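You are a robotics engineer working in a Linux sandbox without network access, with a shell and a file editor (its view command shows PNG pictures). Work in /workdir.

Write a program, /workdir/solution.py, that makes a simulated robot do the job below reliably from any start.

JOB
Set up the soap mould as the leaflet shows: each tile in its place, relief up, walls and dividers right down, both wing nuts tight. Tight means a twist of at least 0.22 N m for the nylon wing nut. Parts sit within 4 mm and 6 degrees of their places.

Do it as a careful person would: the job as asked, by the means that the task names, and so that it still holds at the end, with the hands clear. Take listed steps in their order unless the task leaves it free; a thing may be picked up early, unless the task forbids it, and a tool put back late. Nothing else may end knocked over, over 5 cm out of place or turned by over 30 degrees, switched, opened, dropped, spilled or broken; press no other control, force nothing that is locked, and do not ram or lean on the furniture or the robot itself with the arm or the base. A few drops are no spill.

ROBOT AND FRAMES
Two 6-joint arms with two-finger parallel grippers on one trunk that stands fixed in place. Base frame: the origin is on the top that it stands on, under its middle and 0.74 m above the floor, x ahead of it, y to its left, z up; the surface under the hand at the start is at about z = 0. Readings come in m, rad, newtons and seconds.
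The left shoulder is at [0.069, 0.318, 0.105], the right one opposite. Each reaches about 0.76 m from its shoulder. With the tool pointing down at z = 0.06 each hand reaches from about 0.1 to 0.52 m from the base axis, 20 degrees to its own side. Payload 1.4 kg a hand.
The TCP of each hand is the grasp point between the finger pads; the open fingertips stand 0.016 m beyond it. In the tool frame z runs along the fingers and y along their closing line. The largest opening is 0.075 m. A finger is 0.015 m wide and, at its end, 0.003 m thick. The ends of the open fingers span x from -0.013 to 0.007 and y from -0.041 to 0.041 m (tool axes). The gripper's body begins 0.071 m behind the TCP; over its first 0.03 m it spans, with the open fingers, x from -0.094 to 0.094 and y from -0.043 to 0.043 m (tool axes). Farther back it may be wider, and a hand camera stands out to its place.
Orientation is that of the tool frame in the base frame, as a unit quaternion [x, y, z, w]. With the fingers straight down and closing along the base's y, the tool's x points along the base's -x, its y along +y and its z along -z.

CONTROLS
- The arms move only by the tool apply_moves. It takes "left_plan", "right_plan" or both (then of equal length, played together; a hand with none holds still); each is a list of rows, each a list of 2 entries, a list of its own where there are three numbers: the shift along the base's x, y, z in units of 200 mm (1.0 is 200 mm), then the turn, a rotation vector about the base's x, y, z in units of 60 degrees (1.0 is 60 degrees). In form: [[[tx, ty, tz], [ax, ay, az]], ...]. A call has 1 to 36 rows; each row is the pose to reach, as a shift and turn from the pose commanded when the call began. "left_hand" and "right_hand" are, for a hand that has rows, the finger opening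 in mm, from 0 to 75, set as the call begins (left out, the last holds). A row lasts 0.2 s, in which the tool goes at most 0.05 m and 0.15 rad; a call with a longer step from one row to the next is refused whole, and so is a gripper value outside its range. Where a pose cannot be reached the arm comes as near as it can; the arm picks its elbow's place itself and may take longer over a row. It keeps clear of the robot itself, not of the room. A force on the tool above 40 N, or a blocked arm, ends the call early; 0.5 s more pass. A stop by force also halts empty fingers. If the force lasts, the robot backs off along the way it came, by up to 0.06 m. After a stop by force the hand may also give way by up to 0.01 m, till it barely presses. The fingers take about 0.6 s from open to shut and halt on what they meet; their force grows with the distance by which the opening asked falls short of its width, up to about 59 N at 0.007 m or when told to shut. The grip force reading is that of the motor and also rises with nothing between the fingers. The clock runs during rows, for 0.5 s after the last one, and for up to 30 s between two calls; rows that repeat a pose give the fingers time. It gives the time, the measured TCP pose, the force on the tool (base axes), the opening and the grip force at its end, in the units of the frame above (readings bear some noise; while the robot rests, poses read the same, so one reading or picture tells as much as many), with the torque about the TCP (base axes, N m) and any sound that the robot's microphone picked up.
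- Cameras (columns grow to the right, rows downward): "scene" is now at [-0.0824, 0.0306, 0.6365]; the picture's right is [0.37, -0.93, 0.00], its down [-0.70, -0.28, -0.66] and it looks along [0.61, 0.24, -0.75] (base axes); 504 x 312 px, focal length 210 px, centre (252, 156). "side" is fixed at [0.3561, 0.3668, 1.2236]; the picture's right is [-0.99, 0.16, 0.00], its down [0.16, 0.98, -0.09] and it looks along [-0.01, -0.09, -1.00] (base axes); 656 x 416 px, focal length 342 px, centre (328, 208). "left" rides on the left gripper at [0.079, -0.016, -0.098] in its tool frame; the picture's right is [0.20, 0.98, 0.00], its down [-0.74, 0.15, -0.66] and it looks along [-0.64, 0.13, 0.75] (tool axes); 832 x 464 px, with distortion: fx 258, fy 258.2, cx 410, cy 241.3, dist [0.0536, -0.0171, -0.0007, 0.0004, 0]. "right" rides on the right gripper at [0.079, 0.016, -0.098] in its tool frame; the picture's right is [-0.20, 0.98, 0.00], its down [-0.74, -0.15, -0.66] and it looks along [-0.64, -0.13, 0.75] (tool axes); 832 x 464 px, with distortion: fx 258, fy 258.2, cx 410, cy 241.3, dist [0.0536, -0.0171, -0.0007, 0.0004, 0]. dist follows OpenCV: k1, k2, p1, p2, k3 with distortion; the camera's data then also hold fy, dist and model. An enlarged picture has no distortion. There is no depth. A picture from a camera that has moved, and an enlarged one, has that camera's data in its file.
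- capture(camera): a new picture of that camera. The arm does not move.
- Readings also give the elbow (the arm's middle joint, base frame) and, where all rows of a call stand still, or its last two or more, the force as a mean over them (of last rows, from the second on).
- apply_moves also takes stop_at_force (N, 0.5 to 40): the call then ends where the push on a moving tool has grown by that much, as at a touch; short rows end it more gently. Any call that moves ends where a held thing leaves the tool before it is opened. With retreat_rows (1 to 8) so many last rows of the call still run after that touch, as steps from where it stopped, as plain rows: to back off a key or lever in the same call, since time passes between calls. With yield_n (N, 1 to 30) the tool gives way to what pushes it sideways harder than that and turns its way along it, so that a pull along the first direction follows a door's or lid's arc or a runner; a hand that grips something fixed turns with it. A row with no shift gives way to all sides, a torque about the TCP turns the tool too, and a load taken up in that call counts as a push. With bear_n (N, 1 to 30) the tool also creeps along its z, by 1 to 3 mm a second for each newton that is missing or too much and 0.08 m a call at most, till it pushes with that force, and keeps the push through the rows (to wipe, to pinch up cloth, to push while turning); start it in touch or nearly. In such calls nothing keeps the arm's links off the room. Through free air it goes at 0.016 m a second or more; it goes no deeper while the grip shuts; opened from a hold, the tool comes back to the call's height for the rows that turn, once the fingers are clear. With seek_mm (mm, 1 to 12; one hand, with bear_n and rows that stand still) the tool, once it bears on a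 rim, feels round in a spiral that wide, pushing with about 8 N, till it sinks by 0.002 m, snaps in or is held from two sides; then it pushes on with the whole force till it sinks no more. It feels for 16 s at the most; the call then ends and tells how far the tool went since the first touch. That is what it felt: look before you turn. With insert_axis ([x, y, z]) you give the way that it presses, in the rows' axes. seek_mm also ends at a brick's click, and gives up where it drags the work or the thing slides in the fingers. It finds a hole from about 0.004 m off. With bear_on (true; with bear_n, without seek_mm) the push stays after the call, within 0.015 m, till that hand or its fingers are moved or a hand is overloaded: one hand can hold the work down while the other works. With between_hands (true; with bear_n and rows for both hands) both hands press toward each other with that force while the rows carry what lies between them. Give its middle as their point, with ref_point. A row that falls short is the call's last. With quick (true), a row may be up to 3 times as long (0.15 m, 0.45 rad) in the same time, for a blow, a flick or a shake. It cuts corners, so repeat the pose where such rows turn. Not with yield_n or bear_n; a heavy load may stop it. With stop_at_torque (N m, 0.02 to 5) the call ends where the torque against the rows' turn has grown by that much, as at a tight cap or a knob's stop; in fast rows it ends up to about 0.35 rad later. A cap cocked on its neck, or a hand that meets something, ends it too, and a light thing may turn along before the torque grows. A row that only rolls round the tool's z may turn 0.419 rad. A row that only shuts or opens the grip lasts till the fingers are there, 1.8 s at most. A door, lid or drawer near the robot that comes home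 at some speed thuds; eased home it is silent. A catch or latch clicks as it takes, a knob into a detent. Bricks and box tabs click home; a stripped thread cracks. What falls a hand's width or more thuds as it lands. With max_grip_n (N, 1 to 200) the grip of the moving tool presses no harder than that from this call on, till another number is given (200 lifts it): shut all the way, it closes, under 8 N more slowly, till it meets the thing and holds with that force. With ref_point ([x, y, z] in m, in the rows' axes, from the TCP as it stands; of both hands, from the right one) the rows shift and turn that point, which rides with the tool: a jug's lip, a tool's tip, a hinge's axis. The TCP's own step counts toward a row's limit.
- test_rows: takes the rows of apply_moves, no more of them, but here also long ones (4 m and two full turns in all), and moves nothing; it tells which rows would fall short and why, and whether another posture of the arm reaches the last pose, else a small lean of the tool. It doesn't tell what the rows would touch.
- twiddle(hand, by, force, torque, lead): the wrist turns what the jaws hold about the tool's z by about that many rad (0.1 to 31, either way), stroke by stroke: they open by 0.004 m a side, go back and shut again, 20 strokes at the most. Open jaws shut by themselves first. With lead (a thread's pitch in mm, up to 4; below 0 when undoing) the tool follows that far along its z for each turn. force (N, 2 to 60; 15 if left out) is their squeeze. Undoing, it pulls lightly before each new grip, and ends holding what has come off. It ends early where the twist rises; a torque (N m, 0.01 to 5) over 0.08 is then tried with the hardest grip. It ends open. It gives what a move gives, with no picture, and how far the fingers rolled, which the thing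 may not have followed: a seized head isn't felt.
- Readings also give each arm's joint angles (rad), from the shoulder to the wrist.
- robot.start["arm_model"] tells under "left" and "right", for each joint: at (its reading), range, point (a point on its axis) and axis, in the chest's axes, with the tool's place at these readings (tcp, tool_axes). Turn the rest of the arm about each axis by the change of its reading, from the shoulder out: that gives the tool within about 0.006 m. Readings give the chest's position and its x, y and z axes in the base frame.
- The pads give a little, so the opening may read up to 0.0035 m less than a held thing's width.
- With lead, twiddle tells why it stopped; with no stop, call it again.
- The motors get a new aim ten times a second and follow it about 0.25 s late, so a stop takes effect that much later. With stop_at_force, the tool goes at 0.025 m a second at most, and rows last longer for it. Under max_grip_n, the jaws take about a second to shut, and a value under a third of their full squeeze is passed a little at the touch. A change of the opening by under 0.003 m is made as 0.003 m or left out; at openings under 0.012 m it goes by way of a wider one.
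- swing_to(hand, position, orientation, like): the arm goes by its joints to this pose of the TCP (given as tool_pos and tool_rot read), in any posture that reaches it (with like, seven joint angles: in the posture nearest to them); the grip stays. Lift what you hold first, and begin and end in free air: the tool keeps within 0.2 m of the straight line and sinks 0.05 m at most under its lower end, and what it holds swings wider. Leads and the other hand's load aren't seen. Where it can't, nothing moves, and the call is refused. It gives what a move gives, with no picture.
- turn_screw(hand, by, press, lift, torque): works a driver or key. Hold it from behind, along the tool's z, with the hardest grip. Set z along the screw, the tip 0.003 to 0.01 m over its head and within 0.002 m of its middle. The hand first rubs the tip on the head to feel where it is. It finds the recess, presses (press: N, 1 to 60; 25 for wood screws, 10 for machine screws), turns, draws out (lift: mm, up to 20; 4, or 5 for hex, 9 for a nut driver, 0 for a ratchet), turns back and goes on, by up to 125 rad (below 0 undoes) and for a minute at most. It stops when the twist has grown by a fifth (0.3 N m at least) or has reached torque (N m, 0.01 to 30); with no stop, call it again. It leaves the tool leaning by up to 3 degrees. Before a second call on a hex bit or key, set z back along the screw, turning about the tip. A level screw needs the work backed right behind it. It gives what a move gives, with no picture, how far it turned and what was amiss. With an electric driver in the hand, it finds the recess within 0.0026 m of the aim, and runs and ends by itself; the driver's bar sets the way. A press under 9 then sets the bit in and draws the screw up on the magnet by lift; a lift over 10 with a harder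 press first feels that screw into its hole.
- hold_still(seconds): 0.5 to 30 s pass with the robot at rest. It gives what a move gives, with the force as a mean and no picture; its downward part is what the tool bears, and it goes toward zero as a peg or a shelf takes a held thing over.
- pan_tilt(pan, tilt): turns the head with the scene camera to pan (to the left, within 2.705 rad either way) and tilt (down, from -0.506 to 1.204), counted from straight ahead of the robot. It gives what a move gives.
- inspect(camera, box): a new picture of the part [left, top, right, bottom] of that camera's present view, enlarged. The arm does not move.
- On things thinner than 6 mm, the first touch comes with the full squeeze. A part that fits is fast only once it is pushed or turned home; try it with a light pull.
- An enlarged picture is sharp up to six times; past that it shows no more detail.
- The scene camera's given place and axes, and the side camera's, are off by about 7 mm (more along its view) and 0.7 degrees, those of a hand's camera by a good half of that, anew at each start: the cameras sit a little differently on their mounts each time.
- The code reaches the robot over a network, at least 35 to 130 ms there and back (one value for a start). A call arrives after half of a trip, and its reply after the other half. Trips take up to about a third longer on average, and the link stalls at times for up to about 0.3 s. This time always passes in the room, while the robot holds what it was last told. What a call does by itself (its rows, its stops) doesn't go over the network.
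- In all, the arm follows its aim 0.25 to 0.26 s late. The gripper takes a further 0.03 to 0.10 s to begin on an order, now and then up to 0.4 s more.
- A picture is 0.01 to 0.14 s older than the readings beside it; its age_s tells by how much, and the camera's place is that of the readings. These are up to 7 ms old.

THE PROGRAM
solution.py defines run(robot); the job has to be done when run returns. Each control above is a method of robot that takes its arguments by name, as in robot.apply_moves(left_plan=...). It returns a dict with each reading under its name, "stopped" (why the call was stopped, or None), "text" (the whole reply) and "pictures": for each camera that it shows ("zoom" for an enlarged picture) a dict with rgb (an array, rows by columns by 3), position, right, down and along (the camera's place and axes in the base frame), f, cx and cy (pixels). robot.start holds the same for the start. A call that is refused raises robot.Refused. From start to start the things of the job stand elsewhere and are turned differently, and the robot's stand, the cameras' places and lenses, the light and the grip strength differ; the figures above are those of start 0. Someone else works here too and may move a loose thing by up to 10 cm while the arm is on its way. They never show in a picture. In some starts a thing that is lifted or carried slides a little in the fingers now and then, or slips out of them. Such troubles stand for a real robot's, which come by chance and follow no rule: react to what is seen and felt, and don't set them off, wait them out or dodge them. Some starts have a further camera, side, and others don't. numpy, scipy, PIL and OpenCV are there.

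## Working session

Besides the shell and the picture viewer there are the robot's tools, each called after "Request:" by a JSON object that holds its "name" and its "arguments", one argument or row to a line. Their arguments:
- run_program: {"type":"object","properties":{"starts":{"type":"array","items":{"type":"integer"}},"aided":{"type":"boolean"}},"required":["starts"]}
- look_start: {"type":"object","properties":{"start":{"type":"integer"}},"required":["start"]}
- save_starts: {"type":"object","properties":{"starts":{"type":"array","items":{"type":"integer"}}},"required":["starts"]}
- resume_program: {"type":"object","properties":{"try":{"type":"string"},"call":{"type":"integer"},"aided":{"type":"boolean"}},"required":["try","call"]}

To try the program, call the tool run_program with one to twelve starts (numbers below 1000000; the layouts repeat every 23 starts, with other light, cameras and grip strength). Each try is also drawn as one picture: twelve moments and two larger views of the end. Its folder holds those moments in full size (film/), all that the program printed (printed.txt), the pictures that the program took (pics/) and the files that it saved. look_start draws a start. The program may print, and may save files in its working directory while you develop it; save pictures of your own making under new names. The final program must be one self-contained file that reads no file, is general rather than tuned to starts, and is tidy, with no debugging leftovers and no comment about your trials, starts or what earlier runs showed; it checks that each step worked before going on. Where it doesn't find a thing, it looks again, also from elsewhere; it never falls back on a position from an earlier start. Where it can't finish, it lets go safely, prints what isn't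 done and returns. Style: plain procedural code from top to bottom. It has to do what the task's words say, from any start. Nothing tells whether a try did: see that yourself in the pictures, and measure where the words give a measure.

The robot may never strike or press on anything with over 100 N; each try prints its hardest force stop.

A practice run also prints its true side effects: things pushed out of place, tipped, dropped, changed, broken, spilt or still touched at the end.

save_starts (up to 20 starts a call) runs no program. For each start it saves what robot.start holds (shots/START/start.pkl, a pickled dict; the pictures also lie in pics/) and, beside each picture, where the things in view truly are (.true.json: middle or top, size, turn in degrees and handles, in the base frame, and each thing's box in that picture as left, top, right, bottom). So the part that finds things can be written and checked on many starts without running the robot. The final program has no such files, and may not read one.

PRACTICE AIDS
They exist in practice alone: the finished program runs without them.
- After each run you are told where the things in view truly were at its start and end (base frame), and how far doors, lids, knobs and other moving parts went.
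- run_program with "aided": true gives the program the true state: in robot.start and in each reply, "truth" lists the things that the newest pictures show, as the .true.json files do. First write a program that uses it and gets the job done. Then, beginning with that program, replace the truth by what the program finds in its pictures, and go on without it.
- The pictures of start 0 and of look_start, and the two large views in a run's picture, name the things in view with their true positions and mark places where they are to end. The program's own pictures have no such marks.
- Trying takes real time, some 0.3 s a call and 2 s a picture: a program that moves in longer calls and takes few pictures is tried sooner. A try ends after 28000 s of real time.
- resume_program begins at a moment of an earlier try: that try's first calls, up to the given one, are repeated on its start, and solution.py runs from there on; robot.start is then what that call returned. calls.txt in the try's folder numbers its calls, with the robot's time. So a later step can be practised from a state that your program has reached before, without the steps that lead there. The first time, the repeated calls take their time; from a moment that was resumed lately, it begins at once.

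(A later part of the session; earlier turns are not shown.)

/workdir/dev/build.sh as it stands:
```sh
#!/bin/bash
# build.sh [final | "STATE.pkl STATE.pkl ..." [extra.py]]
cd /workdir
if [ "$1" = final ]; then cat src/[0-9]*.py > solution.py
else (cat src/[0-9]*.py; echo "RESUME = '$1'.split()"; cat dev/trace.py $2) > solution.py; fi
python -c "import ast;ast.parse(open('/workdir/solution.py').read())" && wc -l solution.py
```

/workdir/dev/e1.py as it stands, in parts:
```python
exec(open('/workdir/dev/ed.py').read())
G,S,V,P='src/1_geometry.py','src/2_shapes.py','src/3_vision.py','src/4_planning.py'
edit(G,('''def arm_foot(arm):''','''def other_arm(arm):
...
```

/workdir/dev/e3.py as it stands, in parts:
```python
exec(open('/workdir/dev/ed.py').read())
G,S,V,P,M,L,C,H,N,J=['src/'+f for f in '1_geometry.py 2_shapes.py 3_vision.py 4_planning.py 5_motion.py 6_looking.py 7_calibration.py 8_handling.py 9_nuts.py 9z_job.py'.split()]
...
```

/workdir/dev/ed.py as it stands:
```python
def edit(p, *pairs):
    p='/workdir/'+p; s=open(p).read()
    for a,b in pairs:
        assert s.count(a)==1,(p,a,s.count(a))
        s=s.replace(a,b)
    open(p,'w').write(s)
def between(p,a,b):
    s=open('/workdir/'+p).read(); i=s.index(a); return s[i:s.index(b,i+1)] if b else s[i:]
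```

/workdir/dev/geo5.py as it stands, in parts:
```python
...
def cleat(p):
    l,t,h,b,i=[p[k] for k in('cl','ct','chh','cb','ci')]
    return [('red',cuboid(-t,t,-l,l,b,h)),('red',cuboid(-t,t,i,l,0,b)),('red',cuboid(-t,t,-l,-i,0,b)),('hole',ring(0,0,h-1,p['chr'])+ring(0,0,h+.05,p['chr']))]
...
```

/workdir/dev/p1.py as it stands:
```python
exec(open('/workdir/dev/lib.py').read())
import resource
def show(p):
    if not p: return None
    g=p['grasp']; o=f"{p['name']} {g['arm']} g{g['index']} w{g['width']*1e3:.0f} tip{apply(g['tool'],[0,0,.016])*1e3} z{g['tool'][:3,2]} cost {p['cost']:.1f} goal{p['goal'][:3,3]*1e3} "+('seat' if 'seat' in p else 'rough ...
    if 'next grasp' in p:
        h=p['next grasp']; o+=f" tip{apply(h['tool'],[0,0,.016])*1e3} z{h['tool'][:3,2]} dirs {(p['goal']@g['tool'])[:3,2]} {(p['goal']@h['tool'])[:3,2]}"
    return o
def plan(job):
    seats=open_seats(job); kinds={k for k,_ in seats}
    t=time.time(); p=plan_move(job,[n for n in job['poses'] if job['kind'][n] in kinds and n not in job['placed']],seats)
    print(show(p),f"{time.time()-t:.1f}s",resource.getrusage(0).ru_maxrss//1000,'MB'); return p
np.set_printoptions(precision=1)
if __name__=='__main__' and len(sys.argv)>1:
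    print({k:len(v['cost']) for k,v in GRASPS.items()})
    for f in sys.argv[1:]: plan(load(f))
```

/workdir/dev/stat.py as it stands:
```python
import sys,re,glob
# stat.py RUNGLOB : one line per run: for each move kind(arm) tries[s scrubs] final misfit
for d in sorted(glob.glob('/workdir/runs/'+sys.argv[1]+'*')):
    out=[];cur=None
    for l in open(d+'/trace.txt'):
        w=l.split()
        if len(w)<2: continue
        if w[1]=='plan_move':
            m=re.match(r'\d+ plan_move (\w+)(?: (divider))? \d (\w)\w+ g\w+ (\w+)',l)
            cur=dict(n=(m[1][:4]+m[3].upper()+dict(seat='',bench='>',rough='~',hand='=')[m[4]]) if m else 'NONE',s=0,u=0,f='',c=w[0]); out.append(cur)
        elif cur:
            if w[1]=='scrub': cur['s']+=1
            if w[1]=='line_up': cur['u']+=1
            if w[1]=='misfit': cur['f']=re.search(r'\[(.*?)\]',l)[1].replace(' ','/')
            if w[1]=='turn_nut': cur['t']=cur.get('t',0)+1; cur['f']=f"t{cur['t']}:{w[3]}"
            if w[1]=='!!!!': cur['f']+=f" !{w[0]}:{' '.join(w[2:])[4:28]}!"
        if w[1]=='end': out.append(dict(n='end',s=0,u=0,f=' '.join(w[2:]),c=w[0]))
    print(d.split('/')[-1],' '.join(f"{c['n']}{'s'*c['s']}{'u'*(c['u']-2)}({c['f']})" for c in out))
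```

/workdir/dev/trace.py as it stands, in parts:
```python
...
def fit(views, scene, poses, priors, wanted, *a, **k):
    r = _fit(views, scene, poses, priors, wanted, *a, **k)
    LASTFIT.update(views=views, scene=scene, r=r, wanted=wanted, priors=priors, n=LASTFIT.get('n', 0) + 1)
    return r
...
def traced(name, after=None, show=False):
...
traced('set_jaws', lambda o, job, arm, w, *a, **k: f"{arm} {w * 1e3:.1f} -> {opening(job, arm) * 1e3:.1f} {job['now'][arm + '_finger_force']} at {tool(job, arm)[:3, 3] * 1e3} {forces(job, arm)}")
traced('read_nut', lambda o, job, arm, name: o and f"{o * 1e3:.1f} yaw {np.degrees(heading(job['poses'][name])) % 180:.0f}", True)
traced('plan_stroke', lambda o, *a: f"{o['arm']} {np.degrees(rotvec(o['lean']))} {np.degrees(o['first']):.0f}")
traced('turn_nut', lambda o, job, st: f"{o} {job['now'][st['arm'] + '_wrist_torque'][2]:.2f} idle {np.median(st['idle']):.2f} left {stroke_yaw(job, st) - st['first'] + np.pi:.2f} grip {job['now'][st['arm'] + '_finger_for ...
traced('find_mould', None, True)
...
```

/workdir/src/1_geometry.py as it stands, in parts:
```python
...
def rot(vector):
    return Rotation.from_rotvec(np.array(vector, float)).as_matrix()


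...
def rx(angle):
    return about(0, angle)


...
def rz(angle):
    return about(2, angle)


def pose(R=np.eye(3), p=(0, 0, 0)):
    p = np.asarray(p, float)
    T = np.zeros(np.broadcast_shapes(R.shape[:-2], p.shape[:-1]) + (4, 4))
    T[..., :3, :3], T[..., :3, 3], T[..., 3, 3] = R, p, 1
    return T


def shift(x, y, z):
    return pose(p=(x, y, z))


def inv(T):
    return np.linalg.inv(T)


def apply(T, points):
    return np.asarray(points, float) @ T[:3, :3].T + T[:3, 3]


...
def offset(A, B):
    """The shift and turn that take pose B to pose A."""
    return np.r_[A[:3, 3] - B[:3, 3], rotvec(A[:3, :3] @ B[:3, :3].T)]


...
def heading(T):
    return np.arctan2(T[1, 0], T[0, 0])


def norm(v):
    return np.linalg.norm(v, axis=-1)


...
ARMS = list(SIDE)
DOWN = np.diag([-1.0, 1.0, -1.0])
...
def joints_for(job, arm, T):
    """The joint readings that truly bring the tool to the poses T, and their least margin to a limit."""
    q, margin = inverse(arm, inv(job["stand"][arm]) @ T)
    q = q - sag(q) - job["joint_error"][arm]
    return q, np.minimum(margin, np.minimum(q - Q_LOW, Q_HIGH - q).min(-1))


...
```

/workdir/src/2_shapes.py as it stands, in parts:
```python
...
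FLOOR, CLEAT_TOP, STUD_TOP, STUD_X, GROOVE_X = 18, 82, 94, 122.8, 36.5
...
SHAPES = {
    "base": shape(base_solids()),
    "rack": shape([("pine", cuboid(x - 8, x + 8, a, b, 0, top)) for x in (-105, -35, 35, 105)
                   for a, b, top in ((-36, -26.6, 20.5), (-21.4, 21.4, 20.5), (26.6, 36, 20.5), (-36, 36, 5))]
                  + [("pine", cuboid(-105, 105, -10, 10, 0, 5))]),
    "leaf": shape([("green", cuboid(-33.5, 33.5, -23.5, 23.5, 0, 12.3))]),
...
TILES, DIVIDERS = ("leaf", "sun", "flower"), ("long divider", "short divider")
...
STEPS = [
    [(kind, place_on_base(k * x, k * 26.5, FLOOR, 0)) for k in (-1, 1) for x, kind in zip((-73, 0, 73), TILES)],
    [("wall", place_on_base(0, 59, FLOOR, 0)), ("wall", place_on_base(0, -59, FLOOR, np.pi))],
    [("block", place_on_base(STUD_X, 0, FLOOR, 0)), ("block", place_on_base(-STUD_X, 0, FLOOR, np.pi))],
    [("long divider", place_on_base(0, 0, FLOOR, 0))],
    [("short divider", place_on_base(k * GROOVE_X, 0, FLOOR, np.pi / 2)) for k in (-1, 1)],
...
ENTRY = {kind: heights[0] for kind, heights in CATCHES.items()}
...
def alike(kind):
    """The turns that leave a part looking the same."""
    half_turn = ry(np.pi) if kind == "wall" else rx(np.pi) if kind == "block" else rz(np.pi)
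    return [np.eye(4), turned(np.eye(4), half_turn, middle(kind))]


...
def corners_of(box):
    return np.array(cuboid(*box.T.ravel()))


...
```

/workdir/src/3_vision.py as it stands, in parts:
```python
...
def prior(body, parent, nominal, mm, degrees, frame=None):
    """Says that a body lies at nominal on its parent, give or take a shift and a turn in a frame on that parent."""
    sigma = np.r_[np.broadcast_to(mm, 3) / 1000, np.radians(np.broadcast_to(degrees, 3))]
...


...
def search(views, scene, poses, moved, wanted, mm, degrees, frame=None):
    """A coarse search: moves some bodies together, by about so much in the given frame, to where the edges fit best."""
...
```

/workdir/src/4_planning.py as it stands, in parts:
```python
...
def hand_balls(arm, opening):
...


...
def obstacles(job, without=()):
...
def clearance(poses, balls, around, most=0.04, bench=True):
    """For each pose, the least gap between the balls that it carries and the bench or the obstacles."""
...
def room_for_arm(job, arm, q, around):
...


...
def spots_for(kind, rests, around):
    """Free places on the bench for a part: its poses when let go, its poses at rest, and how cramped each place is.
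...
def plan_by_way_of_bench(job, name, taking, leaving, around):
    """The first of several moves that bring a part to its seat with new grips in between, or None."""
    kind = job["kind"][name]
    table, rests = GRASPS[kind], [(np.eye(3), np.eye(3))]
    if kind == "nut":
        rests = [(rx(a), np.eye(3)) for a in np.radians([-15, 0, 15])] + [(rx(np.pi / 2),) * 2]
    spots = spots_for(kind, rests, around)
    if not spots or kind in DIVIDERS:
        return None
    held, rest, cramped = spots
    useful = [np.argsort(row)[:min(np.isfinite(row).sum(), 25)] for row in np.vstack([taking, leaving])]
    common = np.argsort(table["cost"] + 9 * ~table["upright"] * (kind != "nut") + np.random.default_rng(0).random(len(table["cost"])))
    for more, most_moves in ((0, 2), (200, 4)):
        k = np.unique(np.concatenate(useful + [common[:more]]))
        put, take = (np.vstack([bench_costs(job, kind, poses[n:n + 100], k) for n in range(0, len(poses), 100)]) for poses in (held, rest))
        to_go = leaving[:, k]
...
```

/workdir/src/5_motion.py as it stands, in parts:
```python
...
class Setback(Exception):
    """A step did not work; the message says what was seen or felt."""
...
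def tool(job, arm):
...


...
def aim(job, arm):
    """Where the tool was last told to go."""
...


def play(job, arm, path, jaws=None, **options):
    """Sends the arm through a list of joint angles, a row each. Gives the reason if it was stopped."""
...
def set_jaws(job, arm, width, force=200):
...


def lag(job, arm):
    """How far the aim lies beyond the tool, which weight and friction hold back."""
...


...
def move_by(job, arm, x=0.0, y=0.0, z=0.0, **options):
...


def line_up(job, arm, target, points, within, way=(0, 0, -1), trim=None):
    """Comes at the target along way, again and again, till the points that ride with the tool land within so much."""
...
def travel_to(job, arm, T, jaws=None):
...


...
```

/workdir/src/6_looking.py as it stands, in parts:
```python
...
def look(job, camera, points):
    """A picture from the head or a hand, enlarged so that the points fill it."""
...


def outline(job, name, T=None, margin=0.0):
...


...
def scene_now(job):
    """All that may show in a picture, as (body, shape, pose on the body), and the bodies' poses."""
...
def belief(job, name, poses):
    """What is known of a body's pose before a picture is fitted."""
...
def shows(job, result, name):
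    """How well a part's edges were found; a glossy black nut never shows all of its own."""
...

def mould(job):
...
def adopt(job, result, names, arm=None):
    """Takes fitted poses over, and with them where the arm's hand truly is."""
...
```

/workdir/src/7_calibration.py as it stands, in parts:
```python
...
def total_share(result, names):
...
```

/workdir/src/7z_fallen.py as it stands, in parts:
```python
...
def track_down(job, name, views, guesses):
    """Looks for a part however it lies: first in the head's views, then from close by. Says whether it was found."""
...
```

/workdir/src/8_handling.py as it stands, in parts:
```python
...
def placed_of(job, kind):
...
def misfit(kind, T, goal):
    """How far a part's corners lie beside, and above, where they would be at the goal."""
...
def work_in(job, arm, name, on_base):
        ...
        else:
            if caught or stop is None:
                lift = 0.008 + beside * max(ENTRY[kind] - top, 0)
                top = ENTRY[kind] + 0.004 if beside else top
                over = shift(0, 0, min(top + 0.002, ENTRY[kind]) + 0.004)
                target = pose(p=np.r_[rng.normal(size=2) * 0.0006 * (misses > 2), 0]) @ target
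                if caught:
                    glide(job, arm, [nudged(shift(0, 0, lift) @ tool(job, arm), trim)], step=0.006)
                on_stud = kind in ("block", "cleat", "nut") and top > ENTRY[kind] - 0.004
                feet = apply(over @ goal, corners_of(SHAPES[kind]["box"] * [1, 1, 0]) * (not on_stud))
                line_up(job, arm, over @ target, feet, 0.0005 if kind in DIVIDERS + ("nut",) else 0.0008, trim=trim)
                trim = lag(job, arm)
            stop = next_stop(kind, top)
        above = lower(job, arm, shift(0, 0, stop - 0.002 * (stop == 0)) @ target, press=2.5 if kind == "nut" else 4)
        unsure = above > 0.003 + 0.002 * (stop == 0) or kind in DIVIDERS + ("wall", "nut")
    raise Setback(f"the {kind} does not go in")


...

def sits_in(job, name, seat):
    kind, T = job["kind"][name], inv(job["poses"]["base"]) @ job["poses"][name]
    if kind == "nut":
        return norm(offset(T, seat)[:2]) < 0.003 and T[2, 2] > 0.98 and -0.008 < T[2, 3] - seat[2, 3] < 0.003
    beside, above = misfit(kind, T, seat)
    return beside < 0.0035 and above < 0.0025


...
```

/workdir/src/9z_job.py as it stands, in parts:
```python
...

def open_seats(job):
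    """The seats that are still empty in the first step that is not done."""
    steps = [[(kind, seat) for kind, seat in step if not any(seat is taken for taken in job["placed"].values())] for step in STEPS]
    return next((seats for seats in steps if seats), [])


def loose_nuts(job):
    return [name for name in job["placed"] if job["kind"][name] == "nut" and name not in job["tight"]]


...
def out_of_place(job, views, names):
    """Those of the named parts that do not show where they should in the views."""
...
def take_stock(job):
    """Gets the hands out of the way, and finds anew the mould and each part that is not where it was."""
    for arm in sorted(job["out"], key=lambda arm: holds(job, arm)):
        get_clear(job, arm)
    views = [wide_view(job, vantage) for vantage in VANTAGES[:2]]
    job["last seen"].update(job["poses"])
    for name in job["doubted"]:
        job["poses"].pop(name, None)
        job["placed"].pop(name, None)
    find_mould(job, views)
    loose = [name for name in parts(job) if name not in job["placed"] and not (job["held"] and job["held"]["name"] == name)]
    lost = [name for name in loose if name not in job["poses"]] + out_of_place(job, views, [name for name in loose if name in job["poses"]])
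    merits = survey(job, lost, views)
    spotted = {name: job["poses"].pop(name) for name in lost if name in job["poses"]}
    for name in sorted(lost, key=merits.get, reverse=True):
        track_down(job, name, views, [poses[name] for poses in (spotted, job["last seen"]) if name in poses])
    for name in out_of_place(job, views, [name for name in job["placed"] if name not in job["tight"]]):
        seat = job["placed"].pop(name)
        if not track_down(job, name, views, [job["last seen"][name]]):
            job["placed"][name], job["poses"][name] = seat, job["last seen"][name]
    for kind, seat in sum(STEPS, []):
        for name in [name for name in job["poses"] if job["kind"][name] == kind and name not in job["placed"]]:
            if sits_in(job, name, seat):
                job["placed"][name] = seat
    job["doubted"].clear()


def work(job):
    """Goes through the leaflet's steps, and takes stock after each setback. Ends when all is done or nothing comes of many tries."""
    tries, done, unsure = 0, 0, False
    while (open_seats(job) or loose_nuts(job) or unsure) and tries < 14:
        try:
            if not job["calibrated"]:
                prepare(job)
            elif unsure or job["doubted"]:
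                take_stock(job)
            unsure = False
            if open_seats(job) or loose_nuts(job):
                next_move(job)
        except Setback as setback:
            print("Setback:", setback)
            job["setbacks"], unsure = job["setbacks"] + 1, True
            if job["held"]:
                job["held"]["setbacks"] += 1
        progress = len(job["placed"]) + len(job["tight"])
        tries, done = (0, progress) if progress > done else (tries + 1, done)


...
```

```bash
cd /workdir; grep -h 'read_nut [-0-9N]' runs/035*/trace.txt runs/034_start55/trace.txt | awk '{printf "%s/%s ", $3,$5}'; echo; cat > src/9_nuts.py <<'EOF'

# ---------------------------------------------------------------- screwing a nut down

# Half open, the fingers straddle the nut's hub and push both wings round; wide open, they clear the wings.
STRADDLE, CLEAR_OF_WINGS = 0.019, 0.062
STROKE, WING_LAG, RAISED = np.radians(200), 0.56, 0.009
TIGHT = 0.36


def stroke_poses(stroke, yaws):
    R = stroke["lean"] @ rz(yaws) @ DOWN
    return pose(R, stroke["centre"] - R @ [-0.002, -0.001, 0.016])


def plan_stroke(job, name):
    """The arm, its lean and its first heading for a stroke to the right about the nut's stud."""
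    around, yaws, options = obstacles(job, [name]), np.arange(72) * np.pi / 36, []
    centre = apply(job["poses"]["base"], np.r_[job["placed"][name][:2, 3], (CLEAT_TOP + 6.5) / 1000])
    for arm in ARMS:
        for lean in [np.zeros(3)] + [rz(way * np.pi / 4) @ [size, 0, 0] for size in (0.07, 0.14, 0.2) for way in range(8)]:
            stroke = {"arm": arm, "centre": centre, "lean": rot(lean), "trim": np.zeros(6), "idle": [0.08], "snug": False}
            tools = stroke_poses(stroke, yaws)
            q, margin = joints_for(job, arm, tools)
            room = clearance(shift(0, 0, RAISED) @ tools, hand_balls(arm, CLEAR_OF_WINGS), around)
            margin = np.minimum(margin, 20 * np.minimum(room, room_for_arm(job, arm, q, around)))
            worst = np.min([np.roll(margin, k) for k in range(round(STROKE / yaws[1]) + 1)], 0)
            options.append((min(worst.max(), 0.14) - 0.25 * norm(lean), dict(stroke, first=yaws[worst.argmax()])))
    merit, stroke = max(options, key=lambda option: option[0])
    if merit < -0.03:
        raise Setback("no hand has room to turn the wing nut")
    return stroke


def stroke_yaw(job, stroke):
    """The hand's present heading, counted on from the middle of the stroke."""
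    middle_yaw = stroke["first"] - STROKE / 2
    return middle_yaw + heading(rz(-middle_yaw) @ stroke["lean"].T @ aim(job, stroke["arm"])[:3, :3] @ DOWN)


def sweep(job, stroke, yaw, jaws=None, lift=0.0, **options):
    """Turns the hand about the stud to a heading, once the jaws are as asked."""
    arm, start = stroke["arm"], stroke_yaw(job, stroke)
    yaws = np.linspace(start, yaw, int(abs(yaw - start) / 0.13) + 2)
    path = list(joints_for(job, arm, pose(p=stroke["trim"][:3] + [0, 0, lift]) @ stroke_poses(stroke, yaws))[0])
    return play(job, arm, path[:1] * (0 if jaws is None else 4) + path[1:], jaws, **options)


def on_stud(job, seat, height, yaw):
    """The pose of a nut on the stud of a seat, so high over the cleat."""
    return pose(rz(yaw), apply(job["poses"]["base"], np.r_[seat[:2, 3], CLEAT_TOP / 1000 + height]))


def read_nut(job, arm, name):
    """Fits where the hand is, and how far the nut has turned and sunk on its stud. Gives its height over the cleat."""
    view = look(job, arm, outline(job, name, margin=0.02))
    scene, before = scene_now(job)
    others = [other for other in mould(job) if other != name]
    priors = [prior(arm, None, before[arm], 3, 0.5)] + [belief(job, other, before) for other in others[1:]]
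    for spread in (0, 3, 8):
        poses = search([view], scene, before, [arm], set(others), spread, spread / 10, before[name]) if spread else before
        result, tries = fit([view], scene, poses, priors, set(others)), []
        for turn, height in [(turn, height) for turn in (0, 0.8, -0.8, 1.6) for height in (0.0015, 0.005)]:
            if not tries or turn == 0 or max(tries)[0] < 0.8:
                poses = dict(result["poses"], **{name: on_stud(job, job["placed"][name], height, heading(before[name]) + turn)})
                poses = search([view], scene, poses, [name], {name}, (0.3, 0.3, 1.2), (0.5, 0.5, 15))
                alone = fit([view], scene, poses, [belief(job, name, poses)], {name}, (4, 3), 3.0)
                tries.append((shows(job, alone, name), len(tries), alone))
        if min(max(tries)[0], total_share(result, others)) > 0.6:
            adopt(job, max(tries)[2], others + [name], arm)
            return (inv(job["poses"]["base"]) @ job["poses"][name])[2, 3] - CLEAT_TOP / 1000
    raise Setback("the wing nut is not seen on its stud")


def turn_nut(job, stroke):
    """Takes the nut round to the stroke's end, in small steps once it is snug. Gives True as soon as it is tight."""
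    arm, last, jaws = stroke["arm"], stroke["first"] - STROKE, STRADDLE
    for _ in range(40):
        if stroke["snug"]:
            stopped = sweep(job, stroke, max(stroke_yaw(job, stroke) - 0.12 * (jaws is None), last), jaws)
        else:
            stopped = sweep(job, stroke, last, jaws, stop_at_torque=0.2)
        torque, jaws = job["now"][arm + "_wrist_torque"][2], None
        twist = torque - np.median(stroke["idle"])
        if norm(offset(aim(job, arm), tool(job, arm))[:2] - stroke["trim"][:2]) > 0.013:
            raise Setback("the fingers have slid off the wing nut")
        if twist > TIGHT and (job["now"][arm + "_finger_force"] > 6 or twist > TIGHT + 0.2):
            return True
        if stroke_yaw(job, stroke) < last + 0.02:
            break
        stroke["snug"] |= "torque" in (stopped or "")
    stroke["snug"] = twist > 0.13
    stroke["idle"] += [torque] * (not stroke["snug"])
    return False


def screw_down(job, name):
    """Turns a nut that sits on its stud, stroke by stroke, till it is tight on the cleat."""
    stroke = plan_stroke(job, name)
    arm, first = stroke["arm"], stroke["first"]
    travel_to(job, arm, shift(0, 0, 0.03) @ stroke_poses(stroke, first), CLEAR_OF_WINGS)
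    job["doubted"].add(name)
    height = read_nut(job, arm, name)
    job["doubted"].remove(name)
    stroke["trim"] = lag(job, arm)
    for n in range(24):
        behind = (heading(job["poses"][name]) - first) % np.pi
        start = first if behind < 0.6 else first + behind - np.pi
        sweep(job, stroke, start, lift=RAISED if n else 0.03)
        line_up(job, arm, stroke_poses(stroke, start), stroke["centre"][None], 0.0015, trim=stroke["trim"] if n else None)
        stroke["trim"] = lag(job, arm)
        tight = turn_nut(job, stroke)
        job["poses"][name] = pose(rz(heading(tool(job, arm)) + WING_LAG), job["poses"][name][:3, 3])
        set_jaws(job, arm, CLEAR_OF_WINGS)
        if tight:
            height = min(height, read_nut(job, arm, name))
            if height < 0.0025:
                job["tight"].add(name)
                break
            sweep(job, stroke, first, STRADDLE)
            set_jaws(job, arm, CLEAR_OF_WINGS)
        sweep(job, stroke, first, lift=RAISED)
        height = read_nut(job, arm, name)
    move_by(job, arm, z=0.04)
    if name not in job["tight"]:
        raise Setback("the wing nut does not go down to the cleat")
EOF
python - <<'EOF'
exec(open('/workdir/dev/ed.py').read())
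edit('src/4_planning.py',("""        rests = [(rx(a), np.eye(3)) for a in np.radians([-15, 0, 15])] + [(rx(np.pi / 2),) * 2]
    spots = spots_for(kind, rests, around)
""","""        rests = [(rx(a), np.eye(3)) for a in np.radians([-15, 0, 15])] + [(rx(np.pi / 2),) * 2]
    spots = spots_for(kind, [[R @ turn[:3, :3] for R in pair] for pair in rests for turn in alike(kind)], around)
"""))
edit('src/8_handling.py',("""                on_stud = kind in ("block", "cleat", "nut") and top > ENTRY[kind] - 0.004
                feet = apply(over @ goal, corners_of(SHAPES[kind]["box"] * [1, 1, 0]) * (not on_stud))""",
"""                bore_first = kind in ("block", "cleat", "nut") and top > ENTRY[kind] - 0.004
                feet = apply(over @ goal, corners_of(SHAPES[kind]["box"] * [1, 1, 0]) * (not bore_first))"""),
("""def sits_in(job, name, seat):
    kind, T = job["kind"][name], inv(job["poses"]["base"]) @ job["poses"][name]
    if kind == "nut":
        return norm(offset(T, seat)[:2]) < 0.003 and T[2, 2] > 0.98 and -0.008 < T[2, 3] - seat[2, 3] < 0.003
    beside, above = misfit(kind, T, seat)
    return beside < 0.0035 and above < 0.0025
""","""def sits_in(job, name, seat, slack=0.0):
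    kind, T = job["kind"][name], inv(job["poses"]["base"]) @ job["poses"][name]
    if kind == "nut":
        return norm(offset(T, seat)[:2]) < 0.005 and T[2, 2] > 0.9 and abs(T[2, 3] - seat[2, 3]) < 0.01
    beside, above = misfit(kind, T, seat)
    return beside < 0.0035 + slack and above < 0.0025 + slack
"""))
edit('src/9z_job.py',(between('src/9z_job.py',"    for name in sorted(lost, key=merits.get","def work("),
'''    for name in sorted(lost, key=merits.get, reverse=True):
        guesses = [poses[name] for poses in (spotted, job["last seen"]) if name in poses]
        if job["kind"][name] == "nut" and placed_of(job, "cleat"):
            guesses += [on_stud(job, seat, 0.004, yaw) for _, seat in empty(job, STEPS[-1]) for yaw in np.arange(4) * np.pi / 4]
        track_down(job, name, views, guesses)
    exposed = [name for name in job["placed"] if job["kind"][name] in TILES + ("wall",) and not placed_of(job, "long divider")]
    for name in out_of_place(job, views, exposed) if exposed else []:
        seat = job["placed"].pop(name)
        if not track_down(job, name, views, [job["last seen"][name]]) or sits_in(job, name, seat, 0.0015):
            job["placed"][name], job["poses"][name] = seat, job["last seen"][name]
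    for name in [name for name in lost if name in job["poses"]]:
        for kind, seat in empty(job, sum(STEPS, [])):
            if kind == job["kind"][name] and sits_in(job, name, seat):
                job["placed"][name] = seat
    job["doubted"].clear()


'''),
(between('src/9z_job.py',"def open_seats","def loose_nuts"),'''def empty(job, seats):
    return [(kind, seat) for kind, seat in seats if not any(seat is taken for taken in job["placed"].values())]


def open_seats(job):
    """The seats that are still empty in the first step that is not done."""
    return next((empty(job, step) for step in STEPS if empty(job, step)), [])


'''))
edit('dev/trace.py',("stroke_yaw(job, st) - st['first'] + np.pi:.2f}","stroke_yaw(job, st) - st['first'] + STROKE:.2f}"),("[-0.002, -0.0015, 0.016]","[-0.002, -0.001, 0.016]"),
("lambda o, job, arm, name: o and f\"{o * 1e3:.1f} yaw {np.degrees(heading(job['poses'][name])) % 180:.0f}\", True)","lambda o, job, arm, name: f\"{o * 1e3:.1f} yaw {np.degrees(heading(job['poses'][name])) % 180:.0f} rel {(np.degrees(heading(job['poses'][name]) - heading(tool(job, arm))) + 90) % 180 - 90:.0f} je {np.degrees(job['joint_error'][arm] - job['calibration'][arm])}\", True)"))
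EOF
python dev/p1.py runs/036_start54/state_0673.pkl runs/034_start54/state_0640.pkl; dev/build.sh "runs/037_start56/state_0640.pkl runs/034_start54/state_0640.pkl runs/034_start52/state_0294.pkl runs/034_start57/state_0311.pkl"
```

```text
5.6/170 6.6/169 5.9/79 4.6/79 4.4/80 3.9/77 3.6/79 2.9/81 2.4/80 2.0/81 1.6/81 0.8/81 0.8/81 0.3/80 -0.6/125 6.9/20 7.0/20 6.9/145 6.4/147 5.9/140 5.4/149 4.8/149 4.4/149 4.0/148 3.3/146 2.9/147 2.5/150 2.1/148 1.6/149 0.3/160 6.9/26 7.0/24 5.9/161 5.2/163 4.9/159 4.3/163 3.6/164 3.5/163 3.2/163 2.4/165 2.0/159 1.6/163 1.3/164 0.8/164 0.5/169 0.7/159 6.8/174 6.6/173 5.8/65 5.1/69 4.8/69 4.4/69 3.9/69 3.2/69 2.6/71 2.1/71 1.6/71 1.1/66 1.0/71 0.6/73 0.2/127 
{'leaf': 1128, 'sun': 1128, 'flower': 1128, 'wall': 668, 'block': 1540, 'long divider': 880, 'short divider': 1792, 'cleat': 1398, 'nut': 96}
nut 1 left g60 w38 tip[ 0.   6.3 14.5] z[ 0.  1. -0.] cost 7.2 goal[420.  410.5   7.3] bench 1.2s 119 MB
nut 1 left gNone w42 tip[ 2.3 -2.6 10.5] z[ 0.5 -0.9 -0. ] cost 1.9 goal[358.7 125.9   7.4] rough 6.3s 151 MB
2534 solution.py
```

Request:
{"name": "resume_program", "arguments": {
  "try": "037_start56",
  "call": 640
}}

```text
start 56: the program ran to its end; ended at 1677 s after 215 calls; force stops 0; side effects: none; picture: runs/040_start56/film.png
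truly, at the start (base frame, m): mould base middle [0.273, 0.107, 0.047], turned -48.0 degrees; flower tile middle [0.38, -0.132, 0.007], turned -134.0 degrees; sun tile middle [0.533, -0.169, 0.007], turned -3.0 degrees; leaf tile middle [0.443, -0.289, 0.007], turned 149.0 degrees; leaf tile middle [0.491, -0.072, 0.007], turned 29.0 degrees; sun tile middle [0.299, -0.257, 0.007], turned -14.0 degrees; flower tile middle [0.561, -0.287, 0.007], turned -88.0 degrees; long divider middle [0.356, 0.416, 0.03], turned 6.0 degrees; side wall middle [0.406, 0.318, 0.025], turned -3.0 degrees; end block middle [0.195, -0.123, 0.025], turned 119.0 degrees; short divider middle [0.282, 0.457, 0.03], turned 6.0 degrees; clamp cleat middle [0.098, 0.494, 0.012], turned 129.0 degrees; side wall middle [0.367, 0.361, 0.025], turned 2.0 degrees; end block middle [0.24, -0.381, 0.025], turned 146.0 degrees; short divider middle [0.421, 0.471, 0.03], turned 6.0 degrees; clamp cleat middle [0.454, 0.574, 0.012], turned -96.0 degrees
truly, at the end (base frame, m): mould base middle [0.273, 0.107, 0.047], turned -49.0 degrees; flower tile middle [0.205, 0.144, 0.025], turned 131.0 degrees; sun tile middle [0.293, 0.125, 0.025], turned 131.0 degrees; leaf tile middle [0.301, 0.035, 0.025], turned -49.0 degrees; leaf tile middle [0.244, 0.179, 0.025], turned 131.0 degrees; sun tile middle [0.253, 0.09, 0.025], turned -49.0 degrees; flower tile middle [0.341, 0.07, 0.025], turned -49.0 degrees; long divider middle [0.273, 0.107, 0.043], turned -49.0 degrees; side wall middle [0.316, 0.146, 0.043], turned -49.0 degrees; end block middle [0.192, 0.2, 0.043], turned 131.0 degrees; short divider middle [0.249, 0.134, 0.043], turned -138.0 degrees; clamp cleat middle [0.192, 0.199, 0.07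], turned 131.0 degrees; side wall middle [0.229, 0.068, 0.043], turned 131.0 degrees; end block middle [0.353, 0.014, 0.043], turned -49.0 degrees; short divider middle [0.297, 0.079, 0.043], turned 42.0 degrees; clamp cleat middle [0.353, 0.014, 0.07], turned -49.0 degrees
The mould is set up.
```

```bash
cd /workdir; python dev/stat.py 040; grep -v 'fit read\|set_jaws' runs/040*/trace.txt | head -60 | cut -c1-130
```

```text
040_start56 nutLuuuuuuuuuuuuuu(t14:0.44) end(real=470)
640 resumed runs/037_start56/state_0640.pkl 0.5582575694954759
640 ==== next_move t=1159 real=53 placed=16 107MB
640 plan_stroke left [-2.8 -2.8 0. ] 45
642 read_nut 6.3 yaw 161 rel -63 je [-0.2 -0.3 0.7 -0.3 0. -0.1]
645 line_up [-0.3 -0.4 -1.3 0.1 0.2 -0.3] F[3 -2 1] lag[-1 0 5]
646 turn_nut False 0.08 idle 0.08 left 0.00 grip 0.8 18.6 off [1.4 2. 3.2] F[1 0 0] lag[-3 -2 2]
649 read_nut 6.8 yaw 56 rel 12 je [0. -0.3 0.7 -0.5 -0.1 -0.4]
651 line_up [-1.1 -0.8 -1. 0. 0.1 -0.5] F[3 -2 2] lag[0 0 6]
652 STOPPED apply_moves stopped in row 31 (left hand): the held thing left the tool; the commanded pose is now the measured one
652 turn_nut False 0.07 idle 0.08 left 0.01 grip 2.0 19.2 off [0.7 0.5 6. ] F[0 1 2] lag[0 0 0]
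655 read_nut 6.3 yaw 57 rel 13 je [0.1 -0.5 0.9 -0.6 0. -0.2]
657 line_up [-0.8 0.2 2. -0.2 -0.5 0.1] F[2 -1 1] lag[1 0 4]
658 STOPPED apply_moves stopped in row 21 (left hand): the held thing left the tool; the commanded pose is now the measured one
659 turn_nut False -0.01 idle 0.08 left 0.00 grip 2.5 18.9 off [-0.5 0.1 2.8] F[-1 1 1] lag[1 0 1]
662 read_nut 5.8 yaw 57 rel 13 je [0.1 -0.5 0.9 -0.6 0. -0.2]
664 line_up [-0.1 0. 0.9 0.1 -0.1 0.2] F[3 -3 2] lag[1 0 3]
665 turn_nut False 0.07 idle 0.07 left 0.00 grip 2.5 19.2 off [-0.6 -0.1 4.8] F[-1 1 1] lag[1 0 -2]
668 read_nut 5.1 yaw 59 rel 14 je [0.1 -0.5 0.9 -0.6 0.1 -0.1]
670 line_up [0.5 -0.9 0.3 0.3 0. -0.3] F[1 0 1] lag[0 1 3]
671 STOPPED apply_moves stopped in row 25 (left hand): the held thing left the tool; the commanded pose is now the measured one
672 turn_nut False 0.06 idle 0.07 left 0.00 grip 0.9 19.2 off [1.1 1.1 1.2] F[2 -3 2] lag[-1 0 2]
675 read_nut 4.6 yaw 57 rel 13 je [0. -0.5 1. -0.7 0. -0.3]
677 line_up [-0.5 1. -1.1 0.1 0. -0.2] F[1 -2 2] lag[1 0 4]
678 turn_nut False 0.09 idle 0.07 left 0.00 grip 1.9 19.2 off [-0.5 0.6 5.6] F[0 -1 1] lag[1 0 -2]
681 read_nut 4.2 yaw 61 rel 17 je [0. -0.5 1. -0.7 -0.1 -0.1]
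683 line_up [0.1 -0.3 0.7 -0.3 0.1 0. ] F[2 -2 1] lag[1 0 3]
684 turn_nut False 0.06 idle 0.07 left 0.00 grip 1.9 18.9 off [-0.7 0.4 5. ] F[1 -1 3] lag[1 0 -2]
687 read_nut 3.7 yaw 60 rel 16 je [0. -0.5 1. -0.6 -0.1 -0.3]
689 line_up [0.3 0.2 0.4 0.2 0. 0.2] F[1 -2 1] lag[0 0 3]
690 turn_nut False 0.03 idle 0.07 left 0.00 grip 1.4 18.9 off [0.4 1.1 2.6] F[1 -2 2] lag[0 -1 0]
693 read_nut 3.2 yaw 58 rel 14 je [0. -0.3 0.7 -0.4 -0.1 -0.3]
695 line_up [-0.3 0.5 0.8 -0.2 -0.2 -0.1] F[2 -3 1] lag[1 0 2]
696 turn_nut False 0.03 idle 0.07 left 0.00 grip 1.8 18.9 off [-0.2 -0.2 1.9] F[2 -3 2] lag[1 0 0]
699 read_nut 2.6 yaw 58 rel 13 je [0. -0.3 0.7 -0.5 -0.1 -0.1]
701 line_up [0.2 -0.5 -0.8 0.2 0. -0.2] F[2 -2 1] lag[0 0 3]
702 turn_nut False 0.08 idle 0.07 left 0.00 grip 0.9 18.9 off [-0.8 -0.8 5.4] F[0 -2 2] lag[1 1 -3]
705 read_nut 2.3 yaw 63 rel 18 je [0. -0.6 1. -0.7 -0.1 -0.3]
707 line_up [-0.7 0.3 -0.9 0.1 0.1 0. ] F[2 -4 2] lag[1 0 4]
708 turn_nut False 0.08 idle 0.07 left 0.00 grip 1.6 18.0 off [-0.4 0.3 5.2] F[0 -1 2] lag[1 0 -2]
711 read_nut 1.6 yaw 61 rel 16 je [0.1 -0.5 0.9 -0.6 0. -0.1]
713 line_up [0.6 -0.1 0. -0.1 0. 0.3] F[1 -2 0] lag[0 0 4]
714 turn_nut False 0.07 idle 0.07 left 0.00 grip 1.1 18.9 off [-1.1 -0.8 4.9] F[2 -2 3] lag[1 1 -1]
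717 read_nut 1.2 yaw 63 rel 19 je [0.1 -0.6 1. -0.7 0. -0.2]
719 line_up [-0.1 0.1 0.3 0.1 0. 0.2] F[2 -2 1] lag[0 0 3]
720 STOPPED apply_moves stopped in row 25 (left hand): the held thing left the tool; the commanded pose is now the measured one
721 turn_nut False 0.04 idle 0.07 left 0.00 grip 0.6 19.5 off [7.7 -4.1 6.2] F[2 -3 3] lag[-7 4 -3]
724 read_nut 1.1 yaw 116 rel 71 je [0. -0.4 0.9 -0.6 0. 0. ]
726 line_up [0.2 1.3 -1.6 0. 0.1 0.7] F[2 -2 0] lag[0 -1 5]
727 turn_nut True 0.97 idle 0.07 left 0.00 grip 30.4 21.4 off [-1.1 -1.2 1.7] F[2 -1 2] lag[1 -1 3]
729 read_nut -0.3 yaw 74 rel 48 je [0.2 -0.2 0.4 -0.4 0. 0.7]
730 ==== next_move t=1399 real=247 placed=16 159MB
730 plan_move nut 2 left g41 seat cost 6.7 [198 195 87]
733 fit sight x1 left 0.46/119 [0. 0. 1.9 -0.1 0. 0. ] | nut 2 0.50/119 [-0.2 0.3 -0.1 3.6 -0.2 -0.7]
735 line_up [0.7 -0.1 -0.4 -0.3 0.3 0. ] F[6 -3 2] lag[0 -1 5]
741 lower [0.4 -0.5 2.3 -0.3 -0.3 0. ] z 17.9 F[-2 2 3] lag[-2 0 -15]
747 fit locate x1 left 0.81/2914 [-2.4 -1.6 -1.8 -0.2 0.1 0.1] | nut 1 0.87/52 [0. -0.1 0. -0.2 -0.1 3.8] | nut 2 0.70/176 [-0.6 0
747 misfit nut [3.3 21.7] [-1.2 2.7 21.5 0.9 -0.4 0.7]
749 line_up [0.2 -0.4 -0.2 0.2 -0.1 -0.1] F[1 -1 1] lag[0 0 -1]
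750 lower [0.4 0.2 2.2 1. -0.5 -0.4] z 109.0 F[-5 0 5] lag[0 -1 -3]
753 fit locate x2 left 0.84/2891 [-1. -1.2 -0.3 0.2 0. 0.1] | nut 2 0.50/147 [0.6 0.1 0.6 0. 3. 0. ]
```

```bash
cd /workdir; python - <<'EOF'
exec(open('/workdir/dev/ed.py').read())
edit('src/9_nuts.py',("""    arm, last, jaws = stroke["arm"], stroke["first"] - STROKE, STRADDLE
    for _ in range(40):
        if stroke["snug"]:
            stopped = sweep(job, stroke, max(stroke_yaw(job, stroke) - 0.12 * (jaws is None), last), jaws)
        else:
            stopped = sweep(job, stroke, last, jaws, stop_at_torque=0.2)
""","""    arm, last, jaws = stroke["arm"], stroke["first"] - STROKE, STRADDLE
    for _ in range(40):
        if snug:
            stopped = sweep(job, stroke, max(stroke_yaw(job, stroke) - 0.13 * (jaws is None), last), jaws, -PRESSED)
        else:
            stopped = sweep(job, stroke, last, jaws, -PRESSED, stop_at_torque=0.2)
"""),("def turn_nut(job, stroke):","def turn_nut(job, stroke, snug):"),
("""        stroke["snug"] |= "torque" in (stopped or "")
    stroke["snug"] = twist > 0.13
    stroke["idle"] += [torque] * (not stroke["snug"])
""","""        snug |= "torque" in (stopped or "")
    stroke["snug"] = twist > 0.13
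    stroke["idle"] += [torque] * (not stroke["snug"])
"""),("tight = turn_nut(job, stroke)","tight = turn_nut(job, stroke, stroke[\"snug\"] or height < 0.0013)"),
("STROKE, WING_LAG, RAISED = np.radians(200), 0.56, 0.009","STROKE, WING_LAG, RAISED, PRESSED = np.radians(200), 0.56, 0.009, 0.003"))
edit('dev/trace.py',("traced('turn_nut', lambda o, job, st:","traced('turn_nut', lambda o, job, st, *a:"),(" je {np.degrees(job['joint_error'][arm] - job['calibration'][arm])}",""))
edit('dev/stat.py',("{'u'*(c['u']-2)}","{'u'*(c['u']-2-c.get('t',0))}"))
EOF
dev/build.sh "runs/034_start54/state_0640.pkl runs/034_start52/state_0294.pkl runs/034_start57/state_0311.pkl"
```

```text
2534 solution.py
```

Request:
{"name": "resume_program", "arguments": {
  "try": "034_start57",
  "call": 311
}}

```text
start 57: the program ran to its end; ended at 1904 s after 797 calls; force stops 0; side effects: none; picture: runs/041_start57/film.png
truly, at the start (base frame, m): mould base middle [0.337, 0.031, 0.047], turned 68.0 degrees; flower tile middle [0.301, -0.223, 0.007], turned -26.0 degrees; sun tile middle [0.69, -0.255, 0.007], turned 13.0 degrees; leaf tile middle [0.42, -0.379, 0.007], turned 134.0 degrees; leaf tile middle [0.515, -0.202, 0.007], turned 175.0 degrees; sun tile middle [0.418, -0.252, 0.007], turned 8.0 degrees; flower tile middle [0.525, -0.423, 0.007], turned -174.0 degrees; long divider middle [0.429, 0.342, 0.03], turned 20.0 degrees; side wall middle [0.347, 0.226, 0.025], turned -1.0 degrees; end block middle [0.238, -0.374, 0.025], turned 86.0 degrees; short divider middle [0.347, 0.364, 0.03], turned 20.0 degrees; clamp cleat middle [0.187, 0.414, 0.012], turned 180.0 degrees; side wall middle [0.38, 0.27, 0.025], turned 0.0 degrees; end block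 middle [0.416, -0.532, 0.025], turned 92.0 degrees; short divider middle [0.479, 0.411, 0.03], turned 20.0 degrees; clamp cleat middle [0.463, 0.501, 0.012], turned -82.0 degrees
truly, at the end (base frame, m): mould base middle [0.337, 0.031, 0.047], turned 67.0 degrees; flower tile middle [0.333, -0.046, 0.025], turned 67.0 degrees; sun tile middle [0.361, 0.021, 0.025], turned 67.0 degrees; leaf tile middle [0.284, -0.026, 0.025], turned -113.0 degrees; leaf tile middle [0.389, 0.088, 0.025], turned -113.0 degrees; sun tile middle [0.312, 0.041, 0.025], turned 67.0 degrees; flower tile middle [0.34, 0.108, 0.025], turned -113.0 degrees; long divider middle [0.337, 0.032, 0.043], turned 67.0 degrees; side wall middle [0.283, 0.054, 0.043], turned 67.0 degrees; end block middle [0.289, -0.081, 0.043], turned -113.0 degrees; short divider middle [0.35, 0.065, 0.043], turned -23.0 degrees; clamp cleat middle [0.29, -0.082, 0.07], turned 67.0 degrees; side wall middle [0.391, 0.008, 0.043], turned -113.0 degrees; end block middle [0.385, 0.144, 0.043], turned 67.0 degrees; short divider middle [0.322, -0.002, 0.043], turned -23.0 degrees; clamp cleat middle [0.384, 0.143, 0.07], turned -113.0 degrees
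Setback: the wall or the mould is not where it should be
Setback: the wall or the mould is not where it should be
The mould is set up.
```

Request:
{"name": "resume_program", "arguments": {
  "try": "034_start52",
  "call": 294
}}

```text
start 52: the program ran to its end; ended at 1812 s after 867 calls; force stops 0; side effects: none; picture: runs/042_start52/film.png
truly, at the start (base frame, m): mould base middle [0.253, -0.042, 0.047], turned -11.0 degrees; flower tile middle [0.274, -0.223, 0.007], turned -180.0 degrees; sun tile middle [0.554, -0.277, 0.007], turned 138.0 degrees; leaf tile middle [0.381, -0.351, 0.007], turned 76.0 degrees; leaf tile middle [0.476, -0.175, 0.007], turned 84.0 degrees; sun tile middle [0.386, -0.255, 0.007], turned 21.0 degrees; flower tile middle [0.534, -0.396, 0.007], turned 98.0 degrees; long divider middle [0.342, 0.311, 0.03], turned 0.0 degrees; side wall middle [0.393, 0.159, 0.025], turned -17.0 degrees; end block middle [0.337, -0.472, 0.025], turned 166.0 degrees; short divider middle [0.272, 0.359, 0.03], turned 0.0 degrees; clamp cleat middle [0.372, 0.502, 0.012], turned -37.0 degrees; side wall middle [0.342, 0.252, 0.025], turned 4.0 degrees; end block middle [0.23, -0.33, 0.025], turned 66.0 degrees; short divider middle [0.412, 0.359, 0.03], turned 0.0 degrees; clamp cleat middle [0.517, 0.422, 0.012], turned -7.0 degrees
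truly, at the end (base frame, m): mould base middle [0.253, -0.042, 0.047], turned -11.0 degrees; flower tile middle [0.176, -0.053, 0.025], turned 169.0 degrees; sun tile middle [0.248, -0.068, 0.025], turned 168.0 degrees; leaf tile middle [0.186, -0.002, 0.025], turned -11.0 degrees; leaf tile middle [0.319, -0.083, 0.025], turned -12.0 degrees; sun tile middle [0.258, -0.016, 0.025], turned -11.0 degrees; flower tile middle [0.33, -0.031, 0.025], turned 168.0 degrees; long divider middle [0.253, -0.043, 0.043], turned -11.0 degrees; side wall middle [0.242, -0.1, 0.043], turned 168.0 degrees; end block middle [0.373, -0.066, 0.043], turned -11.0 degrees; short divider middle [0.217, -0.035, 0.043], turned -101.0 degrees; clamp cleat middle [0.132, -0.017, 0.07], turned 168.0 degrees; side wall middle [0.264, 0.016, 0.043], turned 169.0 degrees; end block middle [0.132, -0.018, 0.043], turned 169.0 degrees; short divider middle [0.288, -0.05, 0.043], turned -101.0 degrees; clamp cleat middle [0.517, 0.422, 0.012], turned -7.0 degrees
Setback: the fingers shut to 0.0 mm on the wall
Setback: the block does not go in
Setback: the block does not go in
Setback: the block slipped out of the fingers
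Setback: the block does not go in
Setback: the mould is not to be seen
Setback: the mould is not to be seen
Setback: the mould is not to be seen
Setback: the cleat or the mould is not where it should be
Setback: the mould is not to be seen
Setback: the mould is not to be seen
Setback: the mould is not to be seen
Setback: the mould is not to be seen
Setback: the mould is not to be seen
Setback: the mould is not to be seen
Setback: the mould is not to be seen
Setback: the mould is not to be seen
Setback: the mould is not to be seen
Setback: the mould is not to be seen
Setback: the mould is not to be seen
Setback: the mould is not to be seen
Setback: the mould is not to be seen
Setback: the mould is not to be seen
Not done: cleat 1 is not in place; cleat 2 is not in place; nut 1 is not in place; nut 2 is not in place
```

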